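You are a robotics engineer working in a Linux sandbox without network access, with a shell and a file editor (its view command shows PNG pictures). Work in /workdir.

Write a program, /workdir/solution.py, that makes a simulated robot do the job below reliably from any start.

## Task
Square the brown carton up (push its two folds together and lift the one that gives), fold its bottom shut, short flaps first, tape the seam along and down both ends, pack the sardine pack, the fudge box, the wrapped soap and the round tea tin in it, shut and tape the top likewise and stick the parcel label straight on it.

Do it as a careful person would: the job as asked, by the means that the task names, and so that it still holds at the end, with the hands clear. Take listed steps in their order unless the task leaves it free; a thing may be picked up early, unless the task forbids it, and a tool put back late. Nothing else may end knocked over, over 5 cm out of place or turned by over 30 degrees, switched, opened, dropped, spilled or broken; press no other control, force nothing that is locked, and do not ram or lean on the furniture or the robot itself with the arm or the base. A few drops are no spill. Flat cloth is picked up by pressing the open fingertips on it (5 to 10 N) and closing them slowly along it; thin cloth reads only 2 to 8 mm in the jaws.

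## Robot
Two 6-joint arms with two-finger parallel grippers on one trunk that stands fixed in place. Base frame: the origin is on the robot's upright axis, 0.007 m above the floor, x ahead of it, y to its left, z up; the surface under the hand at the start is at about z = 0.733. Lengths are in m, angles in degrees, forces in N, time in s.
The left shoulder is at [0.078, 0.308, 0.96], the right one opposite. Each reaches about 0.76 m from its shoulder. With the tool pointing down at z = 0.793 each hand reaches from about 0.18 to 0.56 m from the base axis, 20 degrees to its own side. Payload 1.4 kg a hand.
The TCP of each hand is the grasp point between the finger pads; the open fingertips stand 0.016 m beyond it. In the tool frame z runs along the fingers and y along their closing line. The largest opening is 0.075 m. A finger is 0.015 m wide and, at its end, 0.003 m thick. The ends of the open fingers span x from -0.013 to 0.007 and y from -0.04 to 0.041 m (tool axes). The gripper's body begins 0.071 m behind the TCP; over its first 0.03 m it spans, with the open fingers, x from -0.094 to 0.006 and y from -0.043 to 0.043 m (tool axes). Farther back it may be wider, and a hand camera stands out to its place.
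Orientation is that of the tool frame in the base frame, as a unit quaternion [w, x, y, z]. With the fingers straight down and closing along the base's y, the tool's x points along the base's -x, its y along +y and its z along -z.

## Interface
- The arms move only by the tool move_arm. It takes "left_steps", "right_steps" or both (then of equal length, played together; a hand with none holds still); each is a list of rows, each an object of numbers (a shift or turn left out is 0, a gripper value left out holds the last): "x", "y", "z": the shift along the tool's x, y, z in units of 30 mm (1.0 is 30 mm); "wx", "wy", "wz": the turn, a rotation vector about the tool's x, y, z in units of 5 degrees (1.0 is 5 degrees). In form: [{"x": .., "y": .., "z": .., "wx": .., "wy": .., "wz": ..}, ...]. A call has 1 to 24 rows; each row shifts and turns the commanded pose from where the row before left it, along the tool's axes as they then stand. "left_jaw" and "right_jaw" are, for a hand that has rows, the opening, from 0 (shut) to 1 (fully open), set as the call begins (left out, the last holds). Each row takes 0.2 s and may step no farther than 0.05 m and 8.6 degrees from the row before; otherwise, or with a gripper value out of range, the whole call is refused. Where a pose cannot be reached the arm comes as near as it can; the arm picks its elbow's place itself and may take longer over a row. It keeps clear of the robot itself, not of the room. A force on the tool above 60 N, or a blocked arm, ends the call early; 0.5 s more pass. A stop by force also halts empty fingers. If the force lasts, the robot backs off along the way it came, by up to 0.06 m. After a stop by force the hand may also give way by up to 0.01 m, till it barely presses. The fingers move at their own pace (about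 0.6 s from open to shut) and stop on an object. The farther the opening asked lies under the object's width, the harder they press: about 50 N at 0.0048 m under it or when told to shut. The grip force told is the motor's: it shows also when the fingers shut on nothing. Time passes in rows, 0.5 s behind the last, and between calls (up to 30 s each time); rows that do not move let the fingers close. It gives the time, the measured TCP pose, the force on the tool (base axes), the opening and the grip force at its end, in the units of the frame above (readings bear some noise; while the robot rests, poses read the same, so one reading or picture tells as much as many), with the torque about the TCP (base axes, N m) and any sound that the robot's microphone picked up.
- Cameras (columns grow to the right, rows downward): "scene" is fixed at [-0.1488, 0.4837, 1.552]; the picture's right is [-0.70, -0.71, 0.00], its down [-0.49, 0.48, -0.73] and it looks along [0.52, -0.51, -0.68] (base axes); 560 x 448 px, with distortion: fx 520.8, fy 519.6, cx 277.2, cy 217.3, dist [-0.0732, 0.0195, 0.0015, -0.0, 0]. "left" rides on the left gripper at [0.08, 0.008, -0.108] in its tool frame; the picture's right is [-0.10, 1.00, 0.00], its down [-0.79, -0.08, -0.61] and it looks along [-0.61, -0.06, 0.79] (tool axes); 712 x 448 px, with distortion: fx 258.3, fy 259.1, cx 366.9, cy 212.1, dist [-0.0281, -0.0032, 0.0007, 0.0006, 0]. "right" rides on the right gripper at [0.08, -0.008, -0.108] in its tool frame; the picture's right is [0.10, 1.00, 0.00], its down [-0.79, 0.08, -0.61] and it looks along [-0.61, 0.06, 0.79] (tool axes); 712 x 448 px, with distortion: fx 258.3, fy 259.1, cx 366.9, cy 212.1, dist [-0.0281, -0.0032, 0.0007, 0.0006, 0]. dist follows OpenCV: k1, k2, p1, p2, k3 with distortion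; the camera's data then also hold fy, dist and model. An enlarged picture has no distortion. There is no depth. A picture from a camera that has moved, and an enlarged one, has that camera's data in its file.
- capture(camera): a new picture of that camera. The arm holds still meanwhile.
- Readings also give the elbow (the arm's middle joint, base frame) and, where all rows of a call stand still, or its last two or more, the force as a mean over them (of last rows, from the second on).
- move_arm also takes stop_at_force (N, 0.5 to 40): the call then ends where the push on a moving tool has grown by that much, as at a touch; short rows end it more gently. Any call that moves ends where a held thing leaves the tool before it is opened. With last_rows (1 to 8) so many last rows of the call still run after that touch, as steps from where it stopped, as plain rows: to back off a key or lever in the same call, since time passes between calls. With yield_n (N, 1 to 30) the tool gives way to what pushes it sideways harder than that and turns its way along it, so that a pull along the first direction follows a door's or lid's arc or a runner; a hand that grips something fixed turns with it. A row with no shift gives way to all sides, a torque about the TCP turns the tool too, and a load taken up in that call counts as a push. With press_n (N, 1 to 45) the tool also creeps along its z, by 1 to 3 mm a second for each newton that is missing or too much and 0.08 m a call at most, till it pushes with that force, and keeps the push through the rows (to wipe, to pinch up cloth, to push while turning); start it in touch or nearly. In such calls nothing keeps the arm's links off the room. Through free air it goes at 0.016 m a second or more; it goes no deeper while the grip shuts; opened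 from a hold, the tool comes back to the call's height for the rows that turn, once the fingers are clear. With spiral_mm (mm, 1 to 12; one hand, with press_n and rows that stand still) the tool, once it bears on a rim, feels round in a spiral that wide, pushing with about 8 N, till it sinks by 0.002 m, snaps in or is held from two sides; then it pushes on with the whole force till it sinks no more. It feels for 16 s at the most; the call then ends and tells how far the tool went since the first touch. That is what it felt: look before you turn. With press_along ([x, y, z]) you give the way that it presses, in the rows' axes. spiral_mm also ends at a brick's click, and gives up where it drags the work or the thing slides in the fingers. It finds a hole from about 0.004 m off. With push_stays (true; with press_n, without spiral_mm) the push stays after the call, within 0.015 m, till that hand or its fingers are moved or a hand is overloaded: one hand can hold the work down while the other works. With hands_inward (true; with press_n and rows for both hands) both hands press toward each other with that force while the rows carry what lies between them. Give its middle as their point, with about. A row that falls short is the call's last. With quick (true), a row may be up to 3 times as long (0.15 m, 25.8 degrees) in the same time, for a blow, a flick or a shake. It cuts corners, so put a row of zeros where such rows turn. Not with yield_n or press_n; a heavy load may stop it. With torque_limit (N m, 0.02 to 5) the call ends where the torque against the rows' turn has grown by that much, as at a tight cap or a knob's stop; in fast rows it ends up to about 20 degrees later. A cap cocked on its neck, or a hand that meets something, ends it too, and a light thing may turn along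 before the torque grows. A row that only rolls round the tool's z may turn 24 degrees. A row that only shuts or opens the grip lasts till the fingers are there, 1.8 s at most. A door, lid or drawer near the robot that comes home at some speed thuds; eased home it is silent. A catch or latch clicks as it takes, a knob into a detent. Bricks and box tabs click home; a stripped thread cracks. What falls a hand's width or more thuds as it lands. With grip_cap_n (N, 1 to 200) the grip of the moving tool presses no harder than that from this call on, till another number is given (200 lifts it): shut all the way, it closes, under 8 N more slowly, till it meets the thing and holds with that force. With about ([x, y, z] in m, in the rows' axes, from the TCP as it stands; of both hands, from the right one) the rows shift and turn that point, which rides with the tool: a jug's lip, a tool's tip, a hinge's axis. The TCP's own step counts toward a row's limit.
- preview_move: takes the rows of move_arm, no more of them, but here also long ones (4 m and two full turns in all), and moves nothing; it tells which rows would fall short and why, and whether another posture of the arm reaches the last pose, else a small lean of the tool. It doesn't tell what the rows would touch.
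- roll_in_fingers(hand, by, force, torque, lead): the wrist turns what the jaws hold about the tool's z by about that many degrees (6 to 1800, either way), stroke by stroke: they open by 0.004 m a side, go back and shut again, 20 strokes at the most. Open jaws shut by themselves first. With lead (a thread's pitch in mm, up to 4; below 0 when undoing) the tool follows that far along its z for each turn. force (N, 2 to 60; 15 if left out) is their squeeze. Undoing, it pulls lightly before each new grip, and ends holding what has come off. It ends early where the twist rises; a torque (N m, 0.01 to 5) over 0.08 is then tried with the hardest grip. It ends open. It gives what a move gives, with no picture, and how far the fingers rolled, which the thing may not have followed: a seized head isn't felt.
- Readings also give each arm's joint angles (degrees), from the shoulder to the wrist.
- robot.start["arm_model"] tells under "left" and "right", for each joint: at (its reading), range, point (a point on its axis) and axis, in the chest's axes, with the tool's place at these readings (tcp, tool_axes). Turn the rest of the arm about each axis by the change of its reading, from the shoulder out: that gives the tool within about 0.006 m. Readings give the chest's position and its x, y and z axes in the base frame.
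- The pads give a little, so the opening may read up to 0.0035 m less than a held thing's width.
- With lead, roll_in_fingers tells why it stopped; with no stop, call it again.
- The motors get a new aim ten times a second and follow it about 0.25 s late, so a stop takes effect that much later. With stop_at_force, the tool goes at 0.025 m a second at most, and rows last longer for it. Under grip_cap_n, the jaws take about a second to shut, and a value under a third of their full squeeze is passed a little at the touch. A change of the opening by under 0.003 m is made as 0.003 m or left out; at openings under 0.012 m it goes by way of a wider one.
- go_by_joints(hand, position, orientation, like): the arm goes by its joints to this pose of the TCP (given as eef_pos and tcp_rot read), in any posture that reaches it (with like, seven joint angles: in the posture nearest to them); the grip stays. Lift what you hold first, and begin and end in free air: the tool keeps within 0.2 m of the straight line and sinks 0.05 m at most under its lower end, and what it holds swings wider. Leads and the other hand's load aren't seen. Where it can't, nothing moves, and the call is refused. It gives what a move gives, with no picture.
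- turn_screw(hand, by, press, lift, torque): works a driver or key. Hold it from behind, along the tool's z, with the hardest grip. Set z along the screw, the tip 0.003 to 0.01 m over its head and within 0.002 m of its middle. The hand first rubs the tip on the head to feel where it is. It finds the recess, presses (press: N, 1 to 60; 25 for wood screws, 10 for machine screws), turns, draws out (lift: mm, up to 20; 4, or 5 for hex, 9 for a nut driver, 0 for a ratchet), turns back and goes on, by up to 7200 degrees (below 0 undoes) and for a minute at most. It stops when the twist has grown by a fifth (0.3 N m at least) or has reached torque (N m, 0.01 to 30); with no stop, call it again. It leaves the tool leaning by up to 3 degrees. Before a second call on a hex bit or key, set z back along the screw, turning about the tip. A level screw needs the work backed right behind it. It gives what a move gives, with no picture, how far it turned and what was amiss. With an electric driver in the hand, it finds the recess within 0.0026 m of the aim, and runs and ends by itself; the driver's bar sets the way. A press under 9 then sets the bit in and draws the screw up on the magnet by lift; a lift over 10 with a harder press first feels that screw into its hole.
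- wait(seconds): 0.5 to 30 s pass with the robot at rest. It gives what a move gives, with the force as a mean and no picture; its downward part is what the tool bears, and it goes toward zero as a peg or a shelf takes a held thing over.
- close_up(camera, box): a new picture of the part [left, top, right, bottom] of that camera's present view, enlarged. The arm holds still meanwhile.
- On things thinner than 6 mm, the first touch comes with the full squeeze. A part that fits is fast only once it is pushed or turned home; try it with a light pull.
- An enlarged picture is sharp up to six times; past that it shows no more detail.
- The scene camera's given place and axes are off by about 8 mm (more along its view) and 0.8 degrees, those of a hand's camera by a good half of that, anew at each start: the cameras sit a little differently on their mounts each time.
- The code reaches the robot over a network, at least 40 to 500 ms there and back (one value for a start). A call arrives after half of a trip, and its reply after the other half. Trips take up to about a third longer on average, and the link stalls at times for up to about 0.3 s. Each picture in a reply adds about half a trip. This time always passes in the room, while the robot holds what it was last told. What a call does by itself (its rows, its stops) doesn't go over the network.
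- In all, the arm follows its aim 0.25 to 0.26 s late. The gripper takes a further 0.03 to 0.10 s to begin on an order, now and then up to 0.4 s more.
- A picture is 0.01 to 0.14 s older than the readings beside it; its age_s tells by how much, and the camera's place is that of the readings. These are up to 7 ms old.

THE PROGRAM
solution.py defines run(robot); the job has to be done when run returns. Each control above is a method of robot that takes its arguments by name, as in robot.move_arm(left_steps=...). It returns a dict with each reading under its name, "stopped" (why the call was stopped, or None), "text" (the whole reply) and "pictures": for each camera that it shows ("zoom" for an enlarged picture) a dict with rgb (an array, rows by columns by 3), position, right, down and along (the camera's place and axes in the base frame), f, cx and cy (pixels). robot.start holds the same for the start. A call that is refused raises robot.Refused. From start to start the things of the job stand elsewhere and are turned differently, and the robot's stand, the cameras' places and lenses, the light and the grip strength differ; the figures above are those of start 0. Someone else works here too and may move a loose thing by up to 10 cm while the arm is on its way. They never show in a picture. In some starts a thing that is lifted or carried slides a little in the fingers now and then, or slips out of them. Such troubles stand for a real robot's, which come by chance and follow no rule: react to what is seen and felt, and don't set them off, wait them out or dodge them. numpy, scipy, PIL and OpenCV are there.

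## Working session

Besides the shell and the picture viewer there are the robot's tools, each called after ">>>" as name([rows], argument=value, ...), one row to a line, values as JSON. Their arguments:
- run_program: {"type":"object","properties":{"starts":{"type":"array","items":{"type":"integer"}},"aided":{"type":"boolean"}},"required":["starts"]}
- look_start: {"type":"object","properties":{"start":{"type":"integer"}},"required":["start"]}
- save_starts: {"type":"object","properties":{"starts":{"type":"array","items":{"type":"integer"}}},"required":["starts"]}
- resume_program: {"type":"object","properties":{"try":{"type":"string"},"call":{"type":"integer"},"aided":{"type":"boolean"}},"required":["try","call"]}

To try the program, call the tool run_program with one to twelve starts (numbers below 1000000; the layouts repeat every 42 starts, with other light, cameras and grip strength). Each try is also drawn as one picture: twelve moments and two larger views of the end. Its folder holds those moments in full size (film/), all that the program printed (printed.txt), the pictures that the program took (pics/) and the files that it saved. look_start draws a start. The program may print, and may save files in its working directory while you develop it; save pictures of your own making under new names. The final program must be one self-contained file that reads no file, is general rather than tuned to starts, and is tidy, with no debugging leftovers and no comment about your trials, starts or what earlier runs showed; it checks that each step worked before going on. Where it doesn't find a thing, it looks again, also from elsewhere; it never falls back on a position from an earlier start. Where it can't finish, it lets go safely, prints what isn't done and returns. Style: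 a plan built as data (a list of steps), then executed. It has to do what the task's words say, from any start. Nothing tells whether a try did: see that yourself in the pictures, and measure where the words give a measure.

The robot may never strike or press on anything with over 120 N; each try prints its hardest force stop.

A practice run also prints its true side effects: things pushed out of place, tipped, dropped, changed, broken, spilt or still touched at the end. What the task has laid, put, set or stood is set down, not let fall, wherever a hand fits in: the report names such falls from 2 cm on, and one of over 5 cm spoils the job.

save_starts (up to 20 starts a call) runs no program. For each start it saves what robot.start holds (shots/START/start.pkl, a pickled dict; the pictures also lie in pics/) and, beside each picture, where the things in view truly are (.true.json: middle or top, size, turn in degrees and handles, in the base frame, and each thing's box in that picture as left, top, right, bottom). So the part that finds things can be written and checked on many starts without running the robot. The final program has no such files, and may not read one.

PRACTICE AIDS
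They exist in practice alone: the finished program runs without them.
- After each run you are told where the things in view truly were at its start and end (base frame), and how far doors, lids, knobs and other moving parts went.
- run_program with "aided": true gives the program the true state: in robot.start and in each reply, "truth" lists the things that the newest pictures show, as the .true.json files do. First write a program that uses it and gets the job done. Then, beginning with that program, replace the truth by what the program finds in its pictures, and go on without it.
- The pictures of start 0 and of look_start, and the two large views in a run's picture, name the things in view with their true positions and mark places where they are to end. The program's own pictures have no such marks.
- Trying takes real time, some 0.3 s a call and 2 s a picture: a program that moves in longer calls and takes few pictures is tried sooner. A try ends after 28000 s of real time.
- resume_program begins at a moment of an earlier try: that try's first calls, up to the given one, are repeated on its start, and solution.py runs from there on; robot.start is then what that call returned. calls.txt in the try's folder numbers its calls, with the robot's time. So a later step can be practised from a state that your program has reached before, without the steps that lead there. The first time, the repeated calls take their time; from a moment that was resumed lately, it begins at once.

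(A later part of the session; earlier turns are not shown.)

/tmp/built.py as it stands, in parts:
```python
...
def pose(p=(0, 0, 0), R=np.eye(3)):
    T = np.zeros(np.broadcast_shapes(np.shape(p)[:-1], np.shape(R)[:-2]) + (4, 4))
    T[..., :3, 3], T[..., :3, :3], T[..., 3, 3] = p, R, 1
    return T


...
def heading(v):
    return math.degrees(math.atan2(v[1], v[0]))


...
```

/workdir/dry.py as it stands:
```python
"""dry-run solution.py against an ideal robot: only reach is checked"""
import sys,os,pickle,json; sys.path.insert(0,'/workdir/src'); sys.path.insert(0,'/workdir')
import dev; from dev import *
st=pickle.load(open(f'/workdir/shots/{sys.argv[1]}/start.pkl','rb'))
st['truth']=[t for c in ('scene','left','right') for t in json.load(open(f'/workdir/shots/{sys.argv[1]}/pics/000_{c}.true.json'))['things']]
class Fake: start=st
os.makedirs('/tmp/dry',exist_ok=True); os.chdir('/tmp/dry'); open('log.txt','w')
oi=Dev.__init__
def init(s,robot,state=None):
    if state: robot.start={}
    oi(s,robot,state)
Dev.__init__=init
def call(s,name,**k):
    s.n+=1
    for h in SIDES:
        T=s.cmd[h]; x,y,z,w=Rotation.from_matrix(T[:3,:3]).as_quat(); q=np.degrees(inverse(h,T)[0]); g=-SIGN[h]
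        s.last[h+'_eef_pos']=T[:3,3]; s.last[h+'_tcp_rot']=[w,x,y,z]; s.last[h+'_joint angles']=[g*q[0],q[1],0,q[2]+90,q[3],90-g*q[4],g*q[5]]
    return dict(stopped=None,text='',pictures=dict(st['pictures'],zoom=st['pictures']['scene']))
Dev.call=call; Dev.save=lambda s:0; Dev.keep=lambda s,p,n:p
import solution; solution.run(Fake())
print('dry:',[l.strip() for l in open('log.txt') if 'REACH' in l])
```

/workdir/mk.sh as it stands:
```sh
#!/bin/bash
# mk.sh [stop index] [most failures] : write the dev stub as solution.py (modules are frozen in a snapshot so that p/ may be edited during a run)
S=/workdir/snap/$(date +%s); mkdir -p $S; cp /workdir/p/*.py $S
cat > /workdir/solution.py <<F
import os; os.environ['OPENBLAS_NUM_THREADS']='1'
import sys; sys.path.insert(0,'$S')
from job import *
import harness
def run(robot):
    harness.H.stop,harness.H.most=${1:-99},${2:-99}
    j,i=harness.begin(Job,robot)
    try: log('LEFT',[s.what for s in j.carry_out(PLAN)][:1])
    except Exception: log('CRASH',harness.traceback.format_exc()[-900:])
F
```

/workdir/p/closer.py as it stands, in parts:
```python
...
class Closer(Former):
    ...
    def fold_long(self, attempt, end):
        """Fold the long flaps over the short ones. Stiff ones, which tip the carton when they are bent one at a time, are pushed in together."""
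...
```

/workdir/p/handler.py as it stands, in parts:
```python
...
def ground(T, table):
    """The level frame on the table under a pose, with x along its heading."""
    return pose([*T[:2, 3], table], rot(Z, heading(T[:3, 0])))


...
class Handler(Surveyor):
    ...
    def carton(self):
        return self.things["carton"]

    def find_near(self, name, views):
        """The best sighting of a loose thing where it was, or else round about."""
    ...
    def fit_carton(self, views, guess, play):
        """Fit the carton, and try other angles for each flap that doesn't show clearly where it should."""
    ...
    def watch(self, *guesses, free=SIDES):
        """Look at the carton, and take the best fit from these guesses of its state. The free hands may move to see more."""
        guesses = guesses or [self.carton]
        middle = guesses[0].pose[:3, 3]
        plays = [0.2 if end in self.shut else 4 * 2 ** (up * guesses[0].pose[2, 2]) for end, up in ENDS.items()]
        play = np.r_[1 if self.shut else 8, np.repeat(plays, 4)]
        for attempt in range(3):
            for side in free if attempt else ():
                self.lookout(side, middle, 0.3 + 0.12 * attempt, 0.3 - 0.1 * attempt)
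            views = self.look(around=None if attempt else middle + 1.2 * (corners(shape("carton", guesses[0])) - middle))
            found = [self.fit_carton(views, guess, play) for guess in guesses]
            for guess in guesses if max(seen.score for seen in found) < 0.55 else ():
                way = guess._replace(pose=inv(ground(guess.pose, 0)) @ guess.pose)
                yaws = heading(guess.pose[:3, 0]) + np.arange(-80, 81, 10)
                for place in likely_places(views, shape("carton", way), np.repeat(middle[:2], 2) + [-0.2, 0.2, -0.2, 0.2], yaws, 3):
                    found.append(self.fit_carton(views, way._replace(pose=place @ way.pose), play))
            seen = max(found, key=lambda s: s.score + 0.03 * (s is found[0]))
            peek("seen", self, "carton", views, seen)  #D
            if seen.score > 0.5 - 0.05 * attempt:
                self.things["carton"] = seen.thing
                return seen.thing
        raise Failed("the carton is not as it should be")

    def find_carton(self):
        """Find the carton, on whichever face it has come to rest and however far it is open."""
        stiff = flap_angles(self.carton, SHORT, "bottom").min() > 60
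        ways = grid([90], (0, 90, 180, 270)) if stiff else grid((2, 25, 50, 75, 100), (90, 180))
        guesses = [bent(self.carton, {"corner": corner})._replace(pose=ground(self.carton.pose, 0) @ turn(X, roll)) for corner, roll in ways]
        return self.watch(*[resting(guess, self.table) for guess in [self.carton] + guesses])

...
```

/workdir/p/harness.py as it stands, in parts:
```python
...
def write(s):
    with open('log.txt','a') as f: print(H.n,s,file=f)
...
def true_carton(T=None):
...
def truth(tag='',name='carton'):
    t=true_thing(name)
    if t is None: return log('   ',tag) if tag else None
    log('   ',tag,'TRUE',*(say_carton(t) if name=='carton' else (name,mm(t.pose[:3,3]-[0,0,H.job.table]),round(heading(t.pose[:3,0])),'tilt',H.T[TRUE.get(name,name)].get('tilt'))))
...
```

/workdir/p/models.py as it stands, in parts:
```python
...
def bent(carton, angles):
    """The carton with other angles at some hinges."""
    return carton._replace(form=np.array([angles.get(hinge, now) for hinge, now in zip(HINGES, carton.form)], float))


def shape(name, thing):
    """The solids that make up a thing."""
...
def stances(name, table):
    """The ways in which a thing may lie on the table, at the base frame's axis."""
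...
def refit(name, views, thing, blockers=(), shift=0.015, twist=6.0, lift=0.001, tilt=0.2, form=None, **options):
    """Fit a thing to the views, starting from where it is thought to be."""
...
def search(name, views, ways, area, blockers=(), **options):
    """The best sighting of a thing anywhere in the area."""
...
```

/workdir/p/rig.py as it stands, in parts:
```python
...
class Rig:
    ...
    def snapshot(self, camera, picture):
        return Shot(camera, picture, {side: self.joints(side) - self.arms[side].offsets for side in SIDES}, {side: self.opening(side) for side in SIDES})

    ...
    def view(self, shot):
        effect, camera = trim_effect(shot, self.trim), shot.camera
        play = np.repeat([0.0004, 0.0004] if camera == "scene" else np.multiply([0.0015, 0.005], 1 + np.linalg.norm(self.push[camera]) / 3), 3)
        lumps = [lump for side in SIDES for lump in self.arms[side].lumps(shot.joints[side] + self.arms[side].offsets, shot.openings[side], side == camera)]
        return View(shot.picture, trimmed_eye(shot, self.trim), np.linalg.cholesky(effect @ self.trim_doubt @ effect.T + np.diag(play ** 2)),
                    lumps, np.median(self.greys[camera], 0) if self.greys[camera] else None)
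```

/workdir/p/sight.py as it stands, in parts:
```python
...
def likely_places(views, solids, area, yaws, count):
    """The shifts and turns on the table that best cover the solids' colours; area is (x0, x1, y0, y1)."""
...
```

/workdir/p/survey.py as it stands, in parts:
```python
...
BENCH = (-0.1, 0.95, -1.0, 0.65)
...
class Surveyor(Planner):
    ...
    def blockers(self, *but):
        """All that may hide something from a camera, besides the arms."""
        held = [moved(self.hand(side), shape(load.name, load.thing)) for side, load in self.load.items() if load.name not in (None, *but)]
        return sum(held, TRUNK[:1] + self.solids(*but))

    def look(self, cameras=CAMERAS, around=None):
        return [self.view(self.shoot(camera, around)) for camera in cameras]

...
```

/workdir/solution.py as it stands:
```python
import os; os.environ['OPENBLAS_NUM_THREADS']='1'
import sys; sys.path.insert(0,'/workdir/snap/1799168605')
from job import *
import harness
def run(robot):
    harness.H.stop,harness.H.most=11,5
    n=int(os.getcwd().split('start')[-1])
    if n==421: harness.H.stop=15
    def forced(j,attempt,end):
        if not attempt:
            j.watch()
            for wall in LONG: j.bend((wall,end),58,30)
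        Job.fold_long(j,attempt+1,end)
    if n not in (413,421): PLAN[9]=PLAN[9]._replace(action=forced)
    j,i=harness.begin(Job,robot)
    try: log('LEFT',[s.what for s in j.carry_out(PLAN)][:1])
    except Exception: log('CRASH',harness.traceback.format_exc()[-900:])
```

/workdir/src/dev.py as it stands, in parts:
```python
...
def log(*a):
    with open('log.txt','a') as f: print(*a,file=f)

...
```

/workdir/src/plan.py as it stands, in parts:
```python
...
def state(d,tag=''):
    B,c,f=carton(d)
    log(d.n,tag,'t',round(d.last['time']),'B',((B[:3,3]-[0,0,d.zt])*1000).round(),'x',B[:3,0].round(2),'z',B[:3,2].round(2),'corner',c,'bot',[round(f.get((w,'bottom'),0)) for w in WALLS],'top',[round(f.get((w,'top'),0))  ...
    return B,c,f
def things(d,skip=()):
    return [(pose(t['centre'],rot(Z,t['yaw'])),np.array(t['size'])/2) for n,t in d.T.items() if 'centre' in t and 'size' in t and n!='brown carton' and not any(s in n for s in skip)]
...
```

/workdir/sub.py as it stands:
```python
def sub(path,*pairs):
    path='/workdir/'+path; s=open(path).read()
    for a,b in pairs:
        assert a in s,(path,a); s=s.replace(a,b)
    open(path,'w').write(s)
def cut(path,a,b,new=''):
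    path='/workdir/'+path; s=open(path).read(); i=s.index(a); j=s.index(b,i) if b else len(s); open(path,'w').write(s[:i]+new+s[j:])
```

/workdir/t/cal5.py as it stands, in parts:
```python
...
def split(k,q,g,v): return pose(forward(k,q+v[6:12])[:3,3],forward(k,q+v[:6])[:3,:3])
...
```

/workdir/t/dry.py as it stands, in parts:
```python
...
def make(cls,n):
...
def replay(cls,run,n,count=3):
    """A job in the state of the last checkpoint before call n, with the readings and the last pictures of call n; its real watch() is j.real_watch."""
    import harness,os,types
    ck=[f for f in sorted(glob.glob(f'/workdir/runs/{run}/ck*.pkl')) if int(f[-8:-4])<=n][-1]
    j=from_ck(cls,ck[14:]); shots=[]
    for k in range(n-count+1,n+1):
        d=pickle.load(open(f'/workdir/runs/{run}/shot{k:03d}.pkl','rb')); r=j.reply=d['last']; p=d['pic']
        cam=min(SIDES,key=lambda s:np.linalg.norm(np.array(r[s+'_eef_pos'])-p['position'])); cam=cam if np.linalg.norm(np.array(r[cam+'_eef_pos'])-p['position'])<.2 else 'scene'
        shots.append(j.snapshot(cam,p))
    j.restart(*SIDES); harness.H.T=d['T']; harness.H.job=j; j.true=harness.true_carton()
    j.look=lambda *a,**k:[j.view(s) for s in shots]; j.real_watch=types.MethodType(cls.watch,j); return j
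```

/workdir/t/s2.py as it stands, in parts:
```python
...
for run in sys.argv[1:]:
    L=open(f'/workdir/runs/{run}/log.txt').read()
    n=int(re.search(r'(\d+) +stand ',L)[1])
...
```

```bash
cd /workdir; for s in 413 412; do echo == $s; awk '/STEP 9 /{f=1} f' runs/139_start$s/log.txt | grep -v "^[0-9]* *seen\|push [0-9]" | cut -c1-210 | tail -32; done; echo == 421; grep -n "sardine" runs/139_start421/log.txt | cut -c1-170 | tail -8
```

```text
== 413
527 STEP 9 fold_short | sim 1048 wall 1484 cpu 477
533    pairs ()
533    long (back bottom) ((l 2.4) (right 4.11 margin 5 lack [0 0.8 0 0.8] q [-2 27 -16 83 46 75]))
552     (bent 3 [1 1 1] [-0 -0 -4]) TRUE [456 -205 136] yaw 116 roll 180 pitch 0 c 89 top [1 0 -0 0] bot [88 71 89 -2]
567     (91) TRUE [393 -226 135] yaw 111 roll -180 pitch 0 c 88 top [1 0 -0 0] bot [85 43 88 -1]
571    long (front bottom) ((l 1.3))
583      strain left:(117 26) 2
584     (bent 3 [-15 2 -33] [-2 -1 -13]) TRUE [401 -237 154] yaw 108 roll -168 pitch -4 c 91 top [2 12 -0 1] bot [88 46 88 52]
598    released 19 10.1
599    released 25 0.1
604     (91) TRUE [445 -147 136] yaw 109 roll 180 pitch 0 c 90 top [1 12 0 -0] bot [88 50 87 29]
614 FAILED fold_long the carton is not as it should be (fold_long:281 shut_long:267 watch:154)
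617     at failure TRUE [445 -147 136] yaw 109 roll 180 pitch 0 c 90 top [1 12 0 -0] bot [88 50 87 29]
635    shift 9.85 0 0.335 ((l 0) (r 0.1)) [435 -200] 116 0
647     ([402 -163 95] (([-6 3 -3] [3 -10 0]) ([3 -5 1] [-4 9 0]))) TRUE [441 -149 135] yaw 110 roll -180 pitch 0 c 90 top [1 1 0 -0] bot [87 43 87 26]
650     ([402 -163 107] (([-2 2 -2] [2 -8 0]) ([3 -5 1] [-3 9 0]))) TRUE [442 -147 143] yaw 111 roll -175 pitch 0 c 90 top [1 1 0 -0] bot [87 43 87 26]
653     ([435 -200 107] (([1 2 -1] [4 -8 -0]) ([4 -5 0] [-5 6 1]))) TRUE [469 -179 142] yaw 117 roll -176 pitch 0 c 90 top [1 1 0 -0] bot [87 43 87 26]
656     ([435 -200 95] (([-3 2 -2] [4 -8 -0]) ([5 -3 1] [-3 7 0]))) TRUE [469 -182 135] yaw 116 roll -180 pitch 0 c 90 top [1 1 0 -0] bot [87 43 87 26]
663 STEP 8 set_for_folding | sim 1242 wall 1784 cpu 510
669 STEP 9 fold_short | sim 1242 wall 1790 cpu 512
675 STEP 10 fold_long | sim 1242 wall 1796 cpu 513
681    shift 3.74 25.9 0.655 ((l 0) (r 0.6)) [434 -199] 128 0
694     ([434 -201 91] (([-4 4 -3] [4 -9 1]) ([2 -3 0] [-4 9 0]))) TRUE [470 -183 136] yaw 116 roll 180 pitch 0 c 90 top [1 1 0 -0] bot [87 42 87 26]
697     ([434 -201 103] (([-2 3 -4] [3 -7 -0]) ([-0 -4 -4] [-5 8 0]))) TRUE [472 -179 145] yaw 117 roll -175 pitch -1 c 90 top [1 1 0 -0] bot [87 42 87 26]
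700     ([434 -199 103] (([-4 -1 -1] [5 -6 0]) ([1 -6 2] [-7 6 -0]))) TRUE [465 -168 142] yaw 131 roll -176 pitch 0 c 90 top [1 1 0 -0] bot [86 42 87 26]
703     ([434 -199 91] (([-3 1 -4] [6 -7 -0]) ([0 -5 -0] [-6 5 -1]))) TRUE [462 -171 137] yaw 131 roll 180 pitch 1 c 90 top [1 1 0 -0] bot [86 42 87 26]
710 STEP 11 set_for_taping | sim 1291 wall 1846 cpu 516
710 LEFT ()
== 412
382 STEP 9 fold_short | sim 550 wall 764 cpu 88
388    bend (back bottom) 58 ((left 4.98 margin 38 lack [0 0 0 0 1 0 0] q [-37 12 12 -2 -26 5]))
397      bending [11 14 -25] [8 -6 -5] 3
398 FAILED forced a flap is jammed (forced:12 bend:161)
401     at failure TRUE [394 -190 134] yaw 117 roll 180 pitch 0 c 91 top [0 0 -0 -1] bot [78 -3 75 -1]
419    shift -2.3 0 -2.3
419 STEP 8 set_for_folding | sim 587 wall 832 cpu 103
425 STEP 9 fold_short | sim 587 wall 838 cpu 104
431    pairs ()
431    long (back bottom) ((l 1.8) (right 3.15 margin 10 lack [0 0.7 0 0.7] q [1 14 4 78 46 65]))
448     (bent 2 [2 1 2] [-1 1 -5]) TRUE [393 -189 133] yaw 116 roll -180 pitch 0 c 91 top [0 1 -0 -0] bot [89 72 88 -1]
464     (91) TRUE [389 -191 133] yaw 117 roll -180 pitch 0 c 90 top [0 1 -0 -0] bot [90 90 90 -1]
468    long (front bottom) ((l 1.7))
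480     (bent 2 [-5 1 -2] [-1 2 -6]) TRUE [390 -191 133] yaw 117 roll -180 pitch 0 c 90 top [0 1 -0 -0] bot [90 90 90 70]
498     (91) TRUE [396 -188 133] yaw 115 roll 180 pitch 0 c 92 top [0 1 -0 -1] bot [90 54 90 89]
511 STEP 10 forced | sim 711 wall 1019 cpu 121
517    shift 3.48 16.8 0 ((l 0) (r 0.3)) [411 -201] 128 0
527     ([398 -186 133] (([-3 0 -0] [4 -9 0]) ([3 -5 2] [-5 8 0]))) TRUE [397 -183 133] yaw 116 roll 180 pitch 0 c 90 top [0 2 -0 -1] bot [88 53 87 51]
529     ([398 -186 145] (([-3 1 4] [3 -8 0]) ([2 -4 1] [-4 9 0]))) TRUE [398 -183 143] yaw 116 roll -180 pitch -1 c 90 top [0 2 -0 -1] bot [88 53 87 51]
532     ([411 -201 145] (([-5 -1 2] [6 -7 1]) ([4 -3 4] [-6 8 1]))) TRUE [408 -199 142] yaw 128 roll -179 pitch 0 c 90 top [0 2 -0 -1] bot [88 53 87 51]
535     ([411 -201 133] (([-5 -0 -2] [5 -7 1]) ([2 -2 1] [-6 8 -0]))) TRUE [410 -200 134] yaw 128 roll -180 pitch 0 c 90 top [0 2 -0 -1] bot [88 53 87 51]
542 STEP 11 set_for_taping | sim 747 wall 1067 cpu 129
542 LEFT ()
== 421
256:683    pack sardine pack 1.48
257:683    pick sardine pack ((r 1.5))
258:689   seen sardine pack 0.45/0.54 74 [441 79 13] -23 ERR [1 2 -1] 0.1 [-0.01]
259:693    gripped sardine pack 55 56 5.8
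261:697    held sardine pack 0.647 81 [-1 -1 -2] [-0 -0 -0] (ERR [1 3 3])
262:702    held sardine pack 0.701 89 [0 0 -1] [0 1 0] (ERR [1 -3 -0])
264:705    put sardine pack ((r 1.4)) [458 -230 772] 0
272:724   seen sardine pack 0.60/0.60 84 [462 -224 20] 118 ERR [1 -0 -1] -0.2 [-0.02]
```

```bash
cd /workdir; awk '$1>=614' runs/139_start413/log.txt | grep "seen carton" | cut -c1-200; grep "pairs\|FAILED" runs/139_start416/log.txt | cut -c1-200; ls runs/139_start413/ck*; grep -n "def fit_carton" -A22 p/handler.py; grep -n "def set_for_taping" -A14 p/*.py | cut -c1-220; ls -l --time-style=full-iso runs/138_start41[23]/solution.py runs/138_start*/printed.txt runs/137_start411/printed.txt | awk '{print $7,$9}'
```

```text
614   seen carton 0.24/0.24 341 [484 -99 138] yaw 163 roll -175 pitch 1 c 84 top [2 6 2 -3] bot [90 28 85 86] ERR [39 48 3] 54.4 [-6 1 -6 2 -3 2 -22 -2 57]
629   seen carton 0.59/0.59 408 [402 -166 97] yaw 110 roll 91 pitch 1 c 91 top [6 -0 4 -3] bot [84 89 86 102] ERR [-37 -19 -39] -0.2 [1 5 -12 4 -3 -2 46 -0 76]
635   seen carton 0.61/0.61 428 [402 -163 95] yaw 110 roll 91 pitch 0 c 90 top [7 -1 5 -3] bot [86 90 86 103] ERR [-37 -16 -41] -0.3 [-0 6 -12 5 -3 -1 47 -1 76]
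642   seen carton 0.62/0.62 243 [401 -164 95] yaw 110 roll 90 pitch 0 c 90 top [5 0 6 -2] bot [85 93 85 103] ERR [-38 -18 -40] -0.2 [-0 4 -11 6 -1 -2 50 -2 76]
663   seen carton 0.57/0.57 497 [434 -201 93] yaw 114 roll 90 pitch -1 c 89 top [7 -7 6 -1] bot [85 88 85 103] ERR [-35 -19 -42] -2 [-1 6 -8 6 -1 -2 45 -2 76]
669   seen carton 0.58/0.58 485 [434 -201 92] yaw 114 roll 91 pitch -2 c 89 top [7 -8 7 0] bot [85 87 84 103] ERR [-35 -18 -44] -2 [-1 5 -9 7 1 -2 44 -2 77]
675   seen carton 0.58/0.58 488 [434 -201 91] yaw 114 roll 91 pitch -2 c 89 top [6 -8 7 1] bot [85 86 85 103] ERR [-35 -18 -44] -2 [-1 5 -9 7 1 -2 44 -2 77]
681   seen carton 0.58/0.58 489 [434 -201 91] yaw 114 roll 91 pitch -2 c 89 top [6 -8 7 2] bot [85 86 85 103] ERR [-35 -18 -45] -2 [-1 5 -9 7 2 -2 44 -2 77]
689   seen carton 0.55/0.55 266 [435 -201 92] yaw 116 roll 91 pitch -1 c 88 top [6 -7 6 -0] bot [87 88 86 103] ERR [-34 -18 -43] -0.5 [-2 5 -8 6 -0 0 46 -0 77]
710   seen carton 0.59/0.59 471 [431 -199 91] yaw 130 roll 90 pitch -1 c 89 top [8 -15 5 8] bot [85 86 84 103] ERR [-31 -29 -44] -1.6 [-1 7 -16 5 8 -1 44 -3 77]
401 FAILED forced the left hand was held up (forced:12 bend:162 creep:187 move:182 play:169)
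463    pairs ()
runs/139_start413/ck0046.pkl
runs/139_start413/ck0049.pkl
runs/139_start413/ck0283.pkl
runs/139_start413/ck0286.pkl
runs/139_start413/ck0388.pkl
runs/139_start413/ck0434.pkl
runs/139_start413/ck0482.pkl
runs/139_start413/ck0488.pkl
runs/139_start413/ck0527.pkl
runs/139_start413/ck0663.pkl
runs/139_start413/ck0669.pkl
runs/139_start413/ck0675.pkl
runs/139_start413/ck0710.pkl
122:    def fit_carton(self, views, guess, play):
123-        """Fit the carton, and try other angles for each flap that doesn't show clearly where it should."""
124-        options = dict(blockers=self.blockers("carton"), lift=0.002, tilt=1.0)
125-        seen = refit("carton", views, guess, form=play, **options)
126-        for n, hinge in enumerate(HINGES[1:], 1):
127-            if play[n] > 5 and seen.fit.proof[3 + n] < 28 and seen.score > SEEN:
128-                others = [refit("carton", views, bent(seen.thing, {hinge: a}), shift=0.003, twist=1, form=np.where(np.arange(9) == n, 15, 2),
129-                                spans=(20, 8, 4), **options) for a in range(0, 97, 24)]
130-                seen = max([seen] + others, key=lambda s: s.fit.proof.sum() + 7 * (s is seen))
131-        return seen
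132-
133-    def watch(self, *guesses, free=SIDES):
134-        """Look at the carton, and take the best fit from these guesses of its state. The free hands may move to see more."""
135-        guesses = guesses or [self.carton]
136-        middle = guesses[0].pose[:3, 3]
137-        plays = [0.2 if end in self.shut else 4 * 2 ** (up * guesses[0].pose[2, 2]) for end, up in ENDS.items()]
138-        play = np.r_[1 if self.shut else 8, np.repeat(plays, 4)]
139-        for attempt in range(3):
140-            for side in free if attempt else ():
141-                self.lookout(side, middle, 0.3 + 0.12 * attempt, 0.3 - 0.1 * attempt)
142-            views = self.look(around=None if attempt else middle + 1.2 * (corners(shape("carton", guesses[0])) - middle))
143-            found = [self.fit_carton(views, guess, play) for guess in guesses]
144-            for guess in guesses if max(seen.score for seen in found) < 0.55 else ():
p/taper.py:60:    def set_for_taping(self, attempt, end):
p/taper.py-61-        """Set the carton so that the gun gets all along its seam. If the gun is in the hand already, it is put back for this only at need."""
p/taper.py-62-        def cost(carton, grip=GUN_HOLD @ gun_grips(True)[0][2]):
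p/taper.py-63-            return max(0, np.dot([choice.cost for choice in self.tape_plan(carton, grip)], [3, 1, 1]) - 3.5)
p/taper.py-64-
p/taper.py-65-        if self.load["right"].name:
p/taper.py-66-            folded = flap_angles(self.watch(free=["left"]), LONG, end).min() > AJAR - 5
p/taper.py-67-            if folded and cost(self.carton, inv(self.load["right"].thing.pose)) < 2 * FAIR:
p/taper.py-68-                return
p/taper.py-69-            self.return_gun(0)
p/taper.py-70-            if not folded:
p/taper.py-71-                raise Failed("a long flap has risen")
p/taper.py-72-        elif self.gun_amiss()[0] > 0.1 and attempt < 2:
p/taper.py-73-            self.return_gun(0)
p/taper.py-74-        self.set_handy(attempt, yaw=TAPING, further_cost=cost)
15:39:37.262069362 runs/137_start411/printed.txt
16:46:20.011231237 runs/138_start412/printed.txt
16:01:38.168697655 runs/138_start412/solution.py
16:40:50.370561970 runs/138_start413/printed.txt
16:00:53.187010072 runs/138_start413/solution.py
16:49:55.576603671 runs/138_start414/printed.txt
16:55:29.766261379 runs/138_start415/printed.txt
16:47:08.216645206 runs/138_start416/printed.txt
16:51:43.740723186 runs/138_start417/printed.txt
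16:51:31.955233456 runs/138_start418/printed.txt
16:55:51.787822673 runs/138_start419/printed.txt
16:50:03.584280779 runs/138_start420/printed.txt
16:32:38.469306655 runs/138_start421/printed.txt
16:50:57.106249879 runs/138_start422/printed.txt
16:48:39.821151007 runs/138_start423/printed.txt
```

```bash
cd /workdir; sed -n 156,183p p/handler.py; ls runs/139_start413/shot6[0-3]*.pkl | tr '\n' ' ' | sed 's/runs.139_start413.//g'; cat > t/r413.py <<'E'
from dry import *
from job import *
import time
for n in (614,629):
    j=replay(Job,'139_start413',n); views=j.look(); play=np.r_[8,np.repeat([4*2**(up*j.true.pose[2,2]) for up in ENDS.values()],4)]
    t=time.time(); s=j.fit_carton(views,j.true,play); print(n,'true start',round(s.score,2),s.thing.form.round(),j.true.form.round(),mm(j.true.pose[:3,3]),mm(j.carton.pose[:3,3]),round(time.time()-t,1))
    for a,b in ((50,91),(51,51),(35,35)):
        g=bent(j.carton,{('back','bottom'):a,('front','bottom'):b,('left','bottom'):90,('right','bottom'):90}); middle=np.array([.395,-.226])
        way=g._replace(pose=inv(ground(g.pose,0))@g.pose); yaws=heading(g.pose[:3,0])+np.arange(-80,81,10)
        for place in likely_places(views,shape('carton',way),np.repeat(middle,2)+[-.2,.2,-.2,.2],yaws,3):
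            s=j.fit_carton(views,way._replace(pose=place@way.pose),play); print('  ',a,b,mm(place[:2,3]),round(heading(place[:3,0])),'->',round(s.score,2),mm(s.thing.pose[:2,3]),round(heading(s.thing.pose[:3,0])))
E
cd t; OPENBLAS_NUM_THREADS=1 timeout 100 python3 r413.py 2>&1 | tail -24
```

```text
    def find_carton(self):
        """Find the carton, on whichever face it has come to rest and however far it is open."""
        stiff = flap_angles(self.carton, SHORT, "bottom").min() > 60
        ways = grid([90], (0, 90, 180, 270)) if stiff else grid((2, 25, 50, 75, 100), (90, 180))
        guesses = [bent(self.carton, {"corner": corner})._replace(pose=ground(self.carton.pose, 0) @ turn(X, roll)) for corner, roll in ways]
        return self.watch(*[resting(guess, self.table) for guess in [self.carton] + guesses])

    def check_still(self, carton, within=0.012):
        """With the hands about to touch it: see that the carton is where it was."""
        far, turned = gap(self.watch(carton, free=()).pose, carton.pose)
        if far > within or turned > 5:
            raise Failed("the carton was moved")

    def step_back(self, *sides):
        """Take hands to where they see the carton; first one that is far over on the other's side."""
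        middle = self.carton.pose[:3, 3]
        for side in sorted(sides or SIDES, key=lambda side: min(-0.1, SIGN[side] * (self.point(side) - middle)[1])):
            self.lookout(side, middle)

    def crowding(self, places, solids, others, room, overhang):
        """What it costs to move solids by each of these poses: for nearness to the others, to the trunk and to the rim of the free table."""
        balls = balls_round(solids, pose())
        centres = carry(places, balls)
        near = np.min([(distance(centres, solid) - balls[:, 3]).min(-1) for solid in others + TRUNK[:1]], 0)
        outward = unit(np.roll(self.free, -1, 0) - self.free)[:, ::-1] * [1, -1]
        beyond = (centres[..., :2] @ outward.T - (outward * self.free).sum(1)).max((-1, -2))
        return 6 * np.maximum(0, 1 - near / room) ** 2 + 20 * (near < 0) + 5 * (near < room / 4) + (np.maximum(0, beyond) / overhang) ** 2

shot604.pkl shot606.pkl shot607.pkl shot608.pkl shot609.pkl shot610.pkl shot611.pkl shot612.pkl shot613.pkl shot614.pkl shot615.pkl shot616.pkl shot617.pkl shot627.pkl shot628.pkl shot629.pkl shot630.pkl shot631.pkl shot632.pkl shot633.pkl shot634.pkl shot635.pkl 614 true start 0.83 [90.  1. 11.  0.  0. 87. 48. 91. 27.] [90.  1. 12.  0. -0. 88. 50. 87. 29.] [ 445. -147.  886.] [ 455. -207.  886.] 1.8
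   50 91 [485. -76.] 165 -> 0.24 [482. -89.] 171
   50 91 [ 455. -136.] 145 -> 0.24 [ 454. -140.] 145
   50 91 [ 445. -136.] 105 -> 0.8 [ 446. -146.] 109
   51 51 [ 465. -136.] 145 -> 0.29 [ 458. -133.] 144
   51 51 [485. -86.] 165 -> 0.29 [488. -83.] 170
   51 51 [505. -36.] 175 -> 0.26 [518. -27.] 173
   35 35 [ 475. -106.] 155 -> 0.31 [ 487. -101.] 161
   35 35 [505. -36.] 175 -> 0.28 [517. -31.] 176
   35 35 [ 445. -136.] 105 -> 0.83 [ 445. -147.] 109
629 true start 0.84 [90.  1. 11.  1.  1. 86. 44. 86. 25.] [90.  1. 12.  0. -0. 87. 43. 87. 26.] [ 439. -147.  886.] [ 455. -207.  886.] 1.2
   50 91 [ 435. -136.] 105 -> 0.84 [ 439. -149.] 110
   50 91 [ 465. -156.] 35 -> 0.25 [ 485. -138.] 32
   50 91 [ 445. -146.] 135 -> 0.84 [ 439. -149.] 110
   51 51 [ 435. -136.] 105 -> 0.85 [ 439. -149.] 110
   51 51 [ 445. -146.] 135 -> 0.85 [ 439. -149.] 110
   51 51 [ 465. -156.] 35 -> 0.25 [ 484. -137.] 32
   35 35 [ 435. -136.] 105 -> 0.85 [ 439. -149.] 110
   35 35 [ 445. -106.] 175 -> 0.24 [ 461. -125.] 170
   35 35 [ 465. -156.] 55 -> 0.12 [ 458. -149.] 52
```

```bash
cd /workdir; cat > e1.py <<'E'
from sub import *
sub('p/handler.py',('''            for guess in guesses if max(seen.score for seen in found) < 0.55 else ():''','''            for guess in guesses if found[0].score < 0.55 and max(seen.score for seen in found) < 0.75 else ():'''),
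('''[-0.2, 0.2, -0.2, 0.2], yaws, 3):''','''[-0.2, 0.2, -0.2, 0.2], yaws, 3 + 3 * (guess is guesses[0])):'''))
E
PYTHONPATH=. python3 e1.py; cat > t/r413.py <<'E'
from dry import *
from job import *
for n in (608,614,629):
    j=replay(Job,'139_start413',n); j.watch=j.real_watch
    c=bent(j.carton,{('back','bottom'):50,('front','bottom'):91,('left','bottom'):90,('right','bottom'):90})
    j.things['carton']=c._replace(pose=pose([.393,-.226,c.pose[2,3]],rot(Z,-5)@c.pose[:3,:3]))
    try: s=j.find_carton() if n==629 else j.watch(free=()); print(n,mm(s.pose[:3,3]),mm(j.true.pose[:3,3]),s.form.round())
    except Failed as e: print(n,e)
E
(cd t; OPENBLAS_NUM_THREADS=1 timeout 200 python3 r413.py > /tmp/r413.txt 2>&1 &) ; ./mk.sh 11 3; python3 - <<'E'
s=open('/workdir/solution.py').read()
s=s[:s.index("    try: log('LEFT'")]+"""    try:
        j.things['carton']=harness.true_carton()
        j.fold_long(1,'bottom'); j.look(); harness.truth('done')
    except Exception: log('CRASH',harness.traceback.format_exc()[-900:]); j.look(); harness.truth('crash')
"""
open('/workdir/solution.py','w').write(s)
E
```

```text
(no output)
```

>>> resume_program(try="139_start413", call=663, aided=true)

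```text
start 413: the program ran to its end; ended at 1289 s after 41 calls; force stops 0; side effects: none; picture: runs/140_start413/film.png
truly, at the start (base frame, m): brown carton middle [0.473, -0.244, 0.752], turned -99.0 degrees; sardine pack middle [0.438, 0.149, 0.763], turned -29.0 degrees; brown carton inside top [0.429, -0.238, 0.838], turned -99.0 degrees; fudge box middle [0.612, 0.124, 0.767], turned -19.0 degrees; wrapped soap middle [0.528, -0.022, 0.764], turned -83.0 degrees; round tea tin middle [0.437, -0.005, 0.768], turned -5.0 degrees; parcel label middle [0.636, -0.006, 0.825], turned -99.0 degrees; brown carton left bottom flap middle [0.389, -0.196, 0.758], turned to 0.0 degrees (shut 90.0, open 0.0); brown carton front bottom flap middle [0.38, -0.23, 0.752], turned to 0.0 degrees (shut 90.0, open 0.0); brown carton left wall middle [0.478, -0.21, 0.758], turned to 2.0 degrees (shut 90.0, open 0.0); brown carton back bottom flap middle [0.355, -0.398, 0.761], turned to 0.0 degrees (shut 90.0, open 0.0); brown carton right bottom flap middle [0.353, -0.434, 0.755], turned to -0.0 degrees (shut 90.0, open 0.0); brown carton back wall middle [0.447, -0.412, 0.761], turned to 178.0 degrees (shut 90.0, open 0.0); brown carton left top flap middle [0.567, -0.223, 0.758], turned to 0.0 degrees (shut 90.0, open 0.0); brown carton front top flap middle [0.566, -0.259, 0.752], turned to 0.0 degrees (shut 90.0, open 0.0); brown carton right wall middle [0.442, -0.447, 0.755], turned to 2.0 degrees (shut 90.0, open 0.0)
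truly, at the end (base frame, m): brown carton middle [0.389, -0.22, 0.886], turned -54.0 degrees; sardine pack middle [0.438, 0.149, 0.763], turned -29.0 degrees; fudge box middle [0.612, 0.124, 0.767], turned -19.0 degrees; wrapped soap middle [0.398, 0.078, 0.764], turned -1.0 degrees; round tea tin middle [0.376, 0.001, 0.768], turned -64.0 degrees; parcel label middle [0.636, -0.006, 0.825], turned -99.0 degrees; brown carton front bottom flap middle [0.414, -0.202, 0.967], turned to 45.5 degrees (shut 90.0, open 0.0); brown carton left bottom flap middle [0.413, -0.108, 0.934], turned to 88.5 degrees (shut 90.0, open 0.0); brown carton right bottom flap middle [0.508, -0.233, 0.934], turned to 88.7 degrees (shut 90.0, open 0.0); brown carton left wall middle [0.388, -0.072, 0.886], turned to 88.3 degrees (shut 90.0, open 0.0); brown carton back bottom flap middle [0.504, -0.141, 0.963], turned to 53.2 degrees (shut 90.0, open 0.0); brown carton right wall middle [0.532, -0.268, 0.886], turned to 88.3 degrees (shut 90.0, open 0.0); brown carton front top flap middle [0.389, -0.22, 0.792], turned to 0.0 degrees (shut 90.0, open 0.0); brown carton back wall middle [0.532, -0.121, 0.886], turned to 91.7 degrees (shut 90.0, open 0.0); brown carton left top flap middle [0.388, -0.073, 0.796], turned to 1.1 degrees (shut 90.0, open 0.0); brown carton right top flap middle [0.532, -0.269, 0.796], turned to 0.0 degrees (shut 90.0, open 0.0)
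truly, parts that move: brown carton left bottom flap turns from 90 (shut) to 0 (open) degrees: 0 at the start, -1.4 to 140.7 on the way, 88.5 at the end; brown carton front bottom flap turns from 90 (shut) to 0 (open) degrees: 0 at the start, -2.5 to 82 on the way, 45.5 at the end; brown carton left wall turns from 90 (shut) to 0 (open) degrees: 2 at the start, 2 to 134.4 on the way, 88.3 at the end; brown carton back bottom flap turns from 90 (shut) to 0 (open) degrees: 0 at the start, -17.6 to 90.3 on the way, 53.2 at the end; brown carton right bottom flap turns from 90 (shut) to 0 (open) degrees: -0 at the start, -0.9 to 132.8 on the way, 88.7 at the end; brown carton back wall turns from 90 (shut) to 0 (open) degrees: 178 at the start, 45.6 to 178 on the way, 91.7 at the end; brown carton left top flap turns from 90 (shut) to 0 (open) degrees: 0 at the start, -4.9 to 2 on the way, 1.1 at the end; brown carton front top flap turns from 90 (shut) to 0 (open) degrees: 0 at the start, -0.2 to 1.1 on the way, 0 at the end
```

```bash
cd /workdir; cat /tmp/r413.txt | tail -5; cut -c1-200 runs/140_start413/log.txt | tail -40
```

```text
608 [ 445. -147.  887.] [ 445. -147.  886.] [90.  1.  5.  0.  0. 97. 31. 96. 29.]
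614 [ 452. -144.  887.] [ 445. -147.  886.] [92.  1.  5.  2. -0. 94. 30. 91. 23.]
629 [ 439. -149.  886.] [ 439. -147.  886.] [90.  1.  5.  1.  1. 85. 44. 86. 25.]
675 begin 18:00:40 (/workdir/runs/139_start413/ck0675.pkl 1.6)
678   seen carton 0.82/0.82 547 [470 -183 137] yaw 116 roll -180 pitch 0 c 90 top [1 2 0 -0] bot [86 44 86 27] ERR [1 -1 1] -0.7 [0 0 1 0 -0 -1 1 -1 0]
678    pairs (((l 0.4) (r 0.2)) ((l 0.3) (r 1.8)))
684   seen carton 0.83/0.83 374 [470 -184 135] yaw 116 roll -180 pitch 0 c 90 top [1 1 0 0] bot [86 43 87 28] ERR [1 -1 -0] -0.4 [0 0 0 0 0 -0 0 -0 1]
689      push 1 6.5 (([23 1 36] [-2 -3 -7]) ([-12 -2 2] [3 2 -2]))
691      push 2 2 (([17 -3 31] [-1 -2 -4]) ([-5 -1 -2] [1 2 -4]))
692     (55 42) TRUE [473 -179 136] yaw 125 roll -180 pitch 0 c 90 top [1 0 0 -0] bot [89 84 89 38]
694      push 3 2 (([21 2 30] [-0 -2 -4]) ([-1 -3 -0] [1 2 -4]))
696      push 4 2 (([18 1 28] [-1 -1 -4]) ([1 -2 -2] [1 2 -5]))
697     (66 57) TRUE [474 -178 135] yaw 124 roll -180 pitch 0 c 90 top [1 1 0 -0] bot [90 90 90 50]
699      push 5 2 (([13 1 23] [-0 -1 -5]) ([1 -2 -4] [1 2 -6]))
701      push 6 2 (([9 1 17] [1 -2 -6]) ([0 -3 -4] [0 2 -5]))
702     (77 73) TRUE [475 -179 135] yaw 125 roll -180 pitch 0 c 89 top [1 1 0 -0] bot [90 90 90 64]
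704      push 7 2 (([4 3 11] [1 -1 -6]) ([-2 -3 -1] [-0 1 -5]))
705      push 8 2 (([1 3 5] [1 -2 -7]) ([-3 -2 -3] [-1 1 -5]))
706     (88 88) TRUE [477 -181 135] yaw 124 roll 180 pitch 0 c 88 top [1 1 0 -0] bot [90 90 90 82]
713   seen carton 0.83/0.83 455 [461 -170 135] yaw 126 roll -180 pitch 0 c 89 top [2 1 0 0] bot [87 54 88 44] ERR [2 -1 0] -0.4 [0 1 0 0 0 -1 0 -1 -1]
716     done TRUE [459 -168 135] yaw 126 roll -180 pitch 0 c 88 top [1 1 0 0] bot [88 53 89 46]
```

```bash
cd /workdir; python3 build.py; cp solution.py snap/built_141.py; diff snap/built_138.py solution.py | grep -c '^[<>]'; python3 - <<'E'
import glob,os,re,numpy as np,cv2
def T(run):
    F={int(re.match(r'\d+',os.path.basename(f)).group()):os.path.getmtime(f) for f in glob.glob(f'runs/{run}/pics/*.png')}
    N=np.array(sorted(F)); return N,(np.array([F[n] for n in N])-F[N[0]])/60
for s in (412,416,420,421,413):
    a,b=T(f'138_start{s}'),T(f'139_start{s}'); n=min(b[0][-1],380 if s==420 else 9999)
    print(s,n,'138:',np.interp(n,*a).round(1),'139:',np.interp(n,*b).round(1),'whole',a[0][-1],a[1][-1].round(1))
print([(s,int(T(f'{r}_start{s}')[1][-1])) for r,S in ((136,range(400,412)),(138,range(412,424))) for s in S])
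free=cv2.convexHull(np.float32([[0,0],[1,0],[1,1],[0,1]]))[:,0].astype(float)
print([cv2.pointPolygonTest(np.float32(free),np.array(p).tolist(),True) for p in ((.5,.5),(1.05,.5),(1.2,.5))])
E
```

```text
twice: set() set() unused: []
/workdir/solution.py 3120 lines
64
412 580 138: 0.0 139: 0.0 whole 1458 0.0
416 612 138: 0.0 139: 0.0 whole 1508 0.0
420 380 138: 0.0 139: 0.0 whole 1461 0.0
421 765 138: 0.0 139: 0.0 whole 967 0.0
413 747 138: 0.0 139: 0.0 whole 963 0.0
[(400, 0), (401, 0), (402, 0), (403, 0), (404, 0), (405, 0), (406, 0), (407, 0), (408, 0), (409, 0), (410, 0), (411, 0), (412, 0), (413, 0), (414, 0), (415, 0), (416, 0), (417, 0), (418, 0), (419, 0), (420, 0), (421, 0), (422, 0), (423, 0)]
[0.5, -0.04999995231628418, -0.20000004768371582]
```

```bash
cd /workdir; cat > e1.py <<'E'
from sub import *
sub('p/handler.py',('''found[0].score < 0.55 and max(seen.score for seen in found) < 0.75 else ():''','''max(seen.score for seen in found) < enough else ():'''),
('''    def watch(self, *guesses, free=SIDES):
        """Look at the carton, and take the best fit from these guesses of its state. The free hands may move to see more."""''',
'''    def watch(self, *guesses, free=SIDES, enough=0.55):
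        """Look at the carton, and take the best fit from these guesses of its state. The free hands may move to see more.

        If no guess fits well enough where it stands, they are also tried round about."""'''),
('''for guess in [self.carton] + guesses])''','''for guess in [self.carton] + guesses], enough=0.7 if stiff else 0.55)'''))
E
PYTHONPATH=. python3 e1.py; cat > t/yel.py <<'E'
from dry import *
from job import *
import re,os
OLD,NEW=(81,13,0.65,3.0),COLOURS['yellow']; N='sardine pack'
def shots(j,run,ks):
    out=[]
    for k in ks:
        d=pickle.load(open(f'/workdir/runs/{run}/shot{k:03d}.pkl','rb')); r=j.reply=d['last']; p=d['pic']
        cam=min(SIDES,key=lambda s:np.linalg.norm(np.array(r[s+'_eef_pos'])-p['position'])); cam=cam if np.linalg.norm(np.array(r[cam+'_eef_pos'])-p['position'])<.2 else 'scene'
        out.append(j.snapshot(cam,p))
    return out,np.array(d['T'][N]['centre'])
def both(f,S,true):
    o=''
    for band in OLD,NEW:
        COLOURS['yellow']=band; s=f([j.view(x) for x in S]); o+=f'{s.score:.2f}/{1000*np.linalg.norm((s.thing.pose[:3,3]-true)[:2]):.0f} '
    return o
def load(f):
    with open(f,'rb') as h: pickle.load(h); return pickle.load(h)
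j=make(Job,3)
for run in [r.split('/')[-1] for r in sorted(glob.glob('/workdir/runs/13[345]_start*'))][int(sys.argv[1])::2]:
  try:
    cks={load(f)[1]:f for f in sorted(glob.glob(f'/workdir/runs/{run}/ck*.pkl'))[::-1]}; K=sorted(int(f.split('shot')[-1][:-4]) for f in glob.glob(f'/workdir/runs/{run}/shot*.pkl'))
    if not K or 15 not in cks: continue
    d,_,n,_=load(cks[1]); j.__dict__.update(d); S,true=shots(j,run,[k for k in K if k<=n]); S=S[:3]+S[3::2]
    for g in GOODS: j.things.pop(g)
    def sv(v): return refit(N,v,search(N,v[:3]+v[4:-1],stances(N,j.table),BENCH,j.blockers(N)).thing,j.blockers(N),spans=(12,6,4))
    o=run[-3:]+' survey '+both(sv,S,true)
    d,_,n14,_=load(cks[14]); j.__dict__.update(d); n15=load(cks[15])[2]
    L=[int(l.split()[0]) for l in open(f'/workdir/runs/{run}/log.txt') if 'seen sardine' in l and n14<int(l.split()[0])<=n15]
    g=[int(l.split()[0]) for l in open(f'/workdir/runs/{run}/log.txt') if 'gripped sardine' in l and n14<int(l.split()[0])][0]; k=[x for x in L if x<g][-1]
    S,true=shots(j,run,[k-1,k]); o+='| close '+both(lambda v:j.find_near(N,v),S,true); form=j.things[N].form
    j.__dict__.update(load(cks[15])[0]); S,true=shots(j,run,[L[-1]]); true=(j.carton.pose@j.packed[N].pose)[:3,3]
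    def ins(v):
        v[0].tones[...,:2]-=LIGHT_INSIDE
        return search(N,v,[w._replace(form=form) for w in stances(N,j.table+FLOOR)],np.repeat(j.carton.pose[:2,3],2)+[-.12,.12,-.12,.12],shape('carton',j.carton),lift=.003,form=[.02])
    print(o+'| inside '+both(ins,S,true),flush=True)
  except Exception as e: print(run,repr(e)[:80],flush=True)
E
cd t; export OPENBLAS_NUM_THREADS=1; (timeout 420 python3 yel.py 0 > /tmp/y0 2>&1 & timeout 420 python3 yel.py 1 > /tmp/y1 2>&1; wait); cat /tmp/y0 /tmp/y1 | sort | cut -c1-130; timeout 100 python3 r413.py | tail -3
```

```text
133_start213 IndexError('list index out of range')
133_start217 IndexError('list index out of range')
133_start219 IndexError('list index out of range')
133_start220 IndexError('list index out of range')
133_start221 IndexError('list index out of range')
133_start223 IndexError('list index out of range')
133_start226 IndexError('list index out of range')
133_start230 IndexError('list index out of range')
133_start232 IndexError('list index out of range')
133_start234 IndexError('list index out of range')
133_start241 IndexError('list index out of range')
134_start214 IndexError('list index out of range')
134_start222 IndexError('list index out of range')
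134_start231 IndexError('list index out of range')
134_start233 IndexError('list index out of range')
134_start235 IndexError('list index out of range')
134_start237 IndexError('list index out of range')
134_start238 IndexError('list index out of range')
134_start254 IndexError('list index out of range')
134_start272 IndexError('list index out of range')
134_start318 IndexError('list index out of range')
135_start218 IndexError('list index out of range')
135_start257 IndexError('list index out of range')
135_start258 IndexError('list index out of range')
135_start266 IndexError('list index out of range')
135_start267 IndexError('list index out of range')
135_start269 IndexError('list index out of range')
135_start270 IndexError('list index out of range')
135_start271 IndexError('list index out of range')
135_start277 IndexError('list index out of range')
135_start278 IndexError('list index out of range')
135_start281 IndexError('list index out of range')
135_start360 IndexError('list index out of range')
608 [ 445. -147.  887.] [ 445. -147.  886.] [90.  1.  5.  0.  0. 97. 31. 96. 29.]
614 [ 452. -144.  887.] [ 445. -147.  886.] [92.  1.  5.  2. -0. 94. 30. 91. 23.]
629 [ 439. -149.  886.] [ 439. -147.  886.] [90.  1.  5.  1.  1. 85. 44. 86. 25.]
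```

```bash
cd /workdir; awk '/STEP 14 /{f=1} f; /STEP 15 /{exit}' runs/135_start218/log.txt | cut -c1-110 | head -24; grep -n "def on_seen" -A8 p/harness.py | cut -c1-200
```

```text
721 STEP 14 pack | sim 1223 wall 1578 cpu 155
727   seen carton 0.82/0.82 450 [412 -203 49] yaw 116 roll 0 pitch 0 c 89 top [2 1 -3 0] bot [90 90 90 90] ERR
730    pack fudge box 7.26
730    offers ((fudge box 2.12) (wrapped soap 8.12) (tea tin 6.1))
730    pick fudge box ((right 9.64 margin 22 lack [0 1.2] q [51 42 -11 59 1 96]))
730    push fudge box ((l 0.1)) [60 -22 0]
737   seen fudge box 0.83/0.83 110 [342 58 18] 140 ERR [-1 -1 5] -1.4 [-0.05]
737    pick fudge box ((r 0.2))
744   seen fudge box 0.47/0.82 98 [343 60 18] 141 ERR [0 1 6] -0.3 [-0.04]
747    gripped fudge box 46 47 7.4
748    lifted 46 7.5
751    held fudge box 0.891 92 [-0 1 1] [-0 -1 0] (ERR [0 2 5])
751    put fudge box ((r 0)) [325 -25 771]
754      down 16 [2 2 0] [0 0 -0]
755      down 0 [4 4 3] [0 0 -2]
761   seen fudge box 0.87/0.87 101 [323 -28 16] 45 ERR [2 2 3] 0.1 [-0.03]
763    pack fudge box 1.58
763    pick fudge box ((r 1.6))
770   seen fudge box 0.90/0.90 101 [322 -28 16] 45 ERR [1 2 3] 0.2 [-0.03]
773    gripped fudge box 46 47 8.7
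774    lifted 46 8.1
777    held fudge box 0.81 91 [3 1 2] [-0 -1 -0] (ERR [3 4 3])
783    held fudge box 0.871 101 [-0 -0 -1] [0 -0 0] (ERR [2 -2 1])
786   seen carton 0.81/0.81 390 [412 -203 50] yaw 116 roll 0 pitch 0 c 89 top [2 -0 -3 4] bot [90 90 90 90] ER
54:def on_seen(job,name,views,seen):
55-    on_fit(name,views,seen.fit.eyes,shape(name,seen.thing),seen.score); t=true_thing(name); s=seen.thing; e=()
56-    if t is not None:
57-        dy=wrap(heading(s.pose[:3,0])-heading(t.pose[:3,0]),180 if name in GOODS else 360)*(name!='tea tin')
58-        e=('ERR',mm(s.pose[:3,3]-t.pose[:3,3]),round(dy,1),np.round(np.array(s.form)-(t.form if name!='label' else 0),2 if name in GOODS else 0))
59-    log('  seen',name,'%.2f/%.2f'%(seen.score,seen.fit.match),seen.fit.count,*(say_carton(s) if name=='carton' else (mm(s.pose[:3,3]-[0,0,job.table]),round(heading(s.pose[:3,0])))),*e)
60-def on_held(name,thing):
61-    t=H.T.get(TRUE.get(name,name))
62-    if t is None or H.n-t['n']>3: return ''
```

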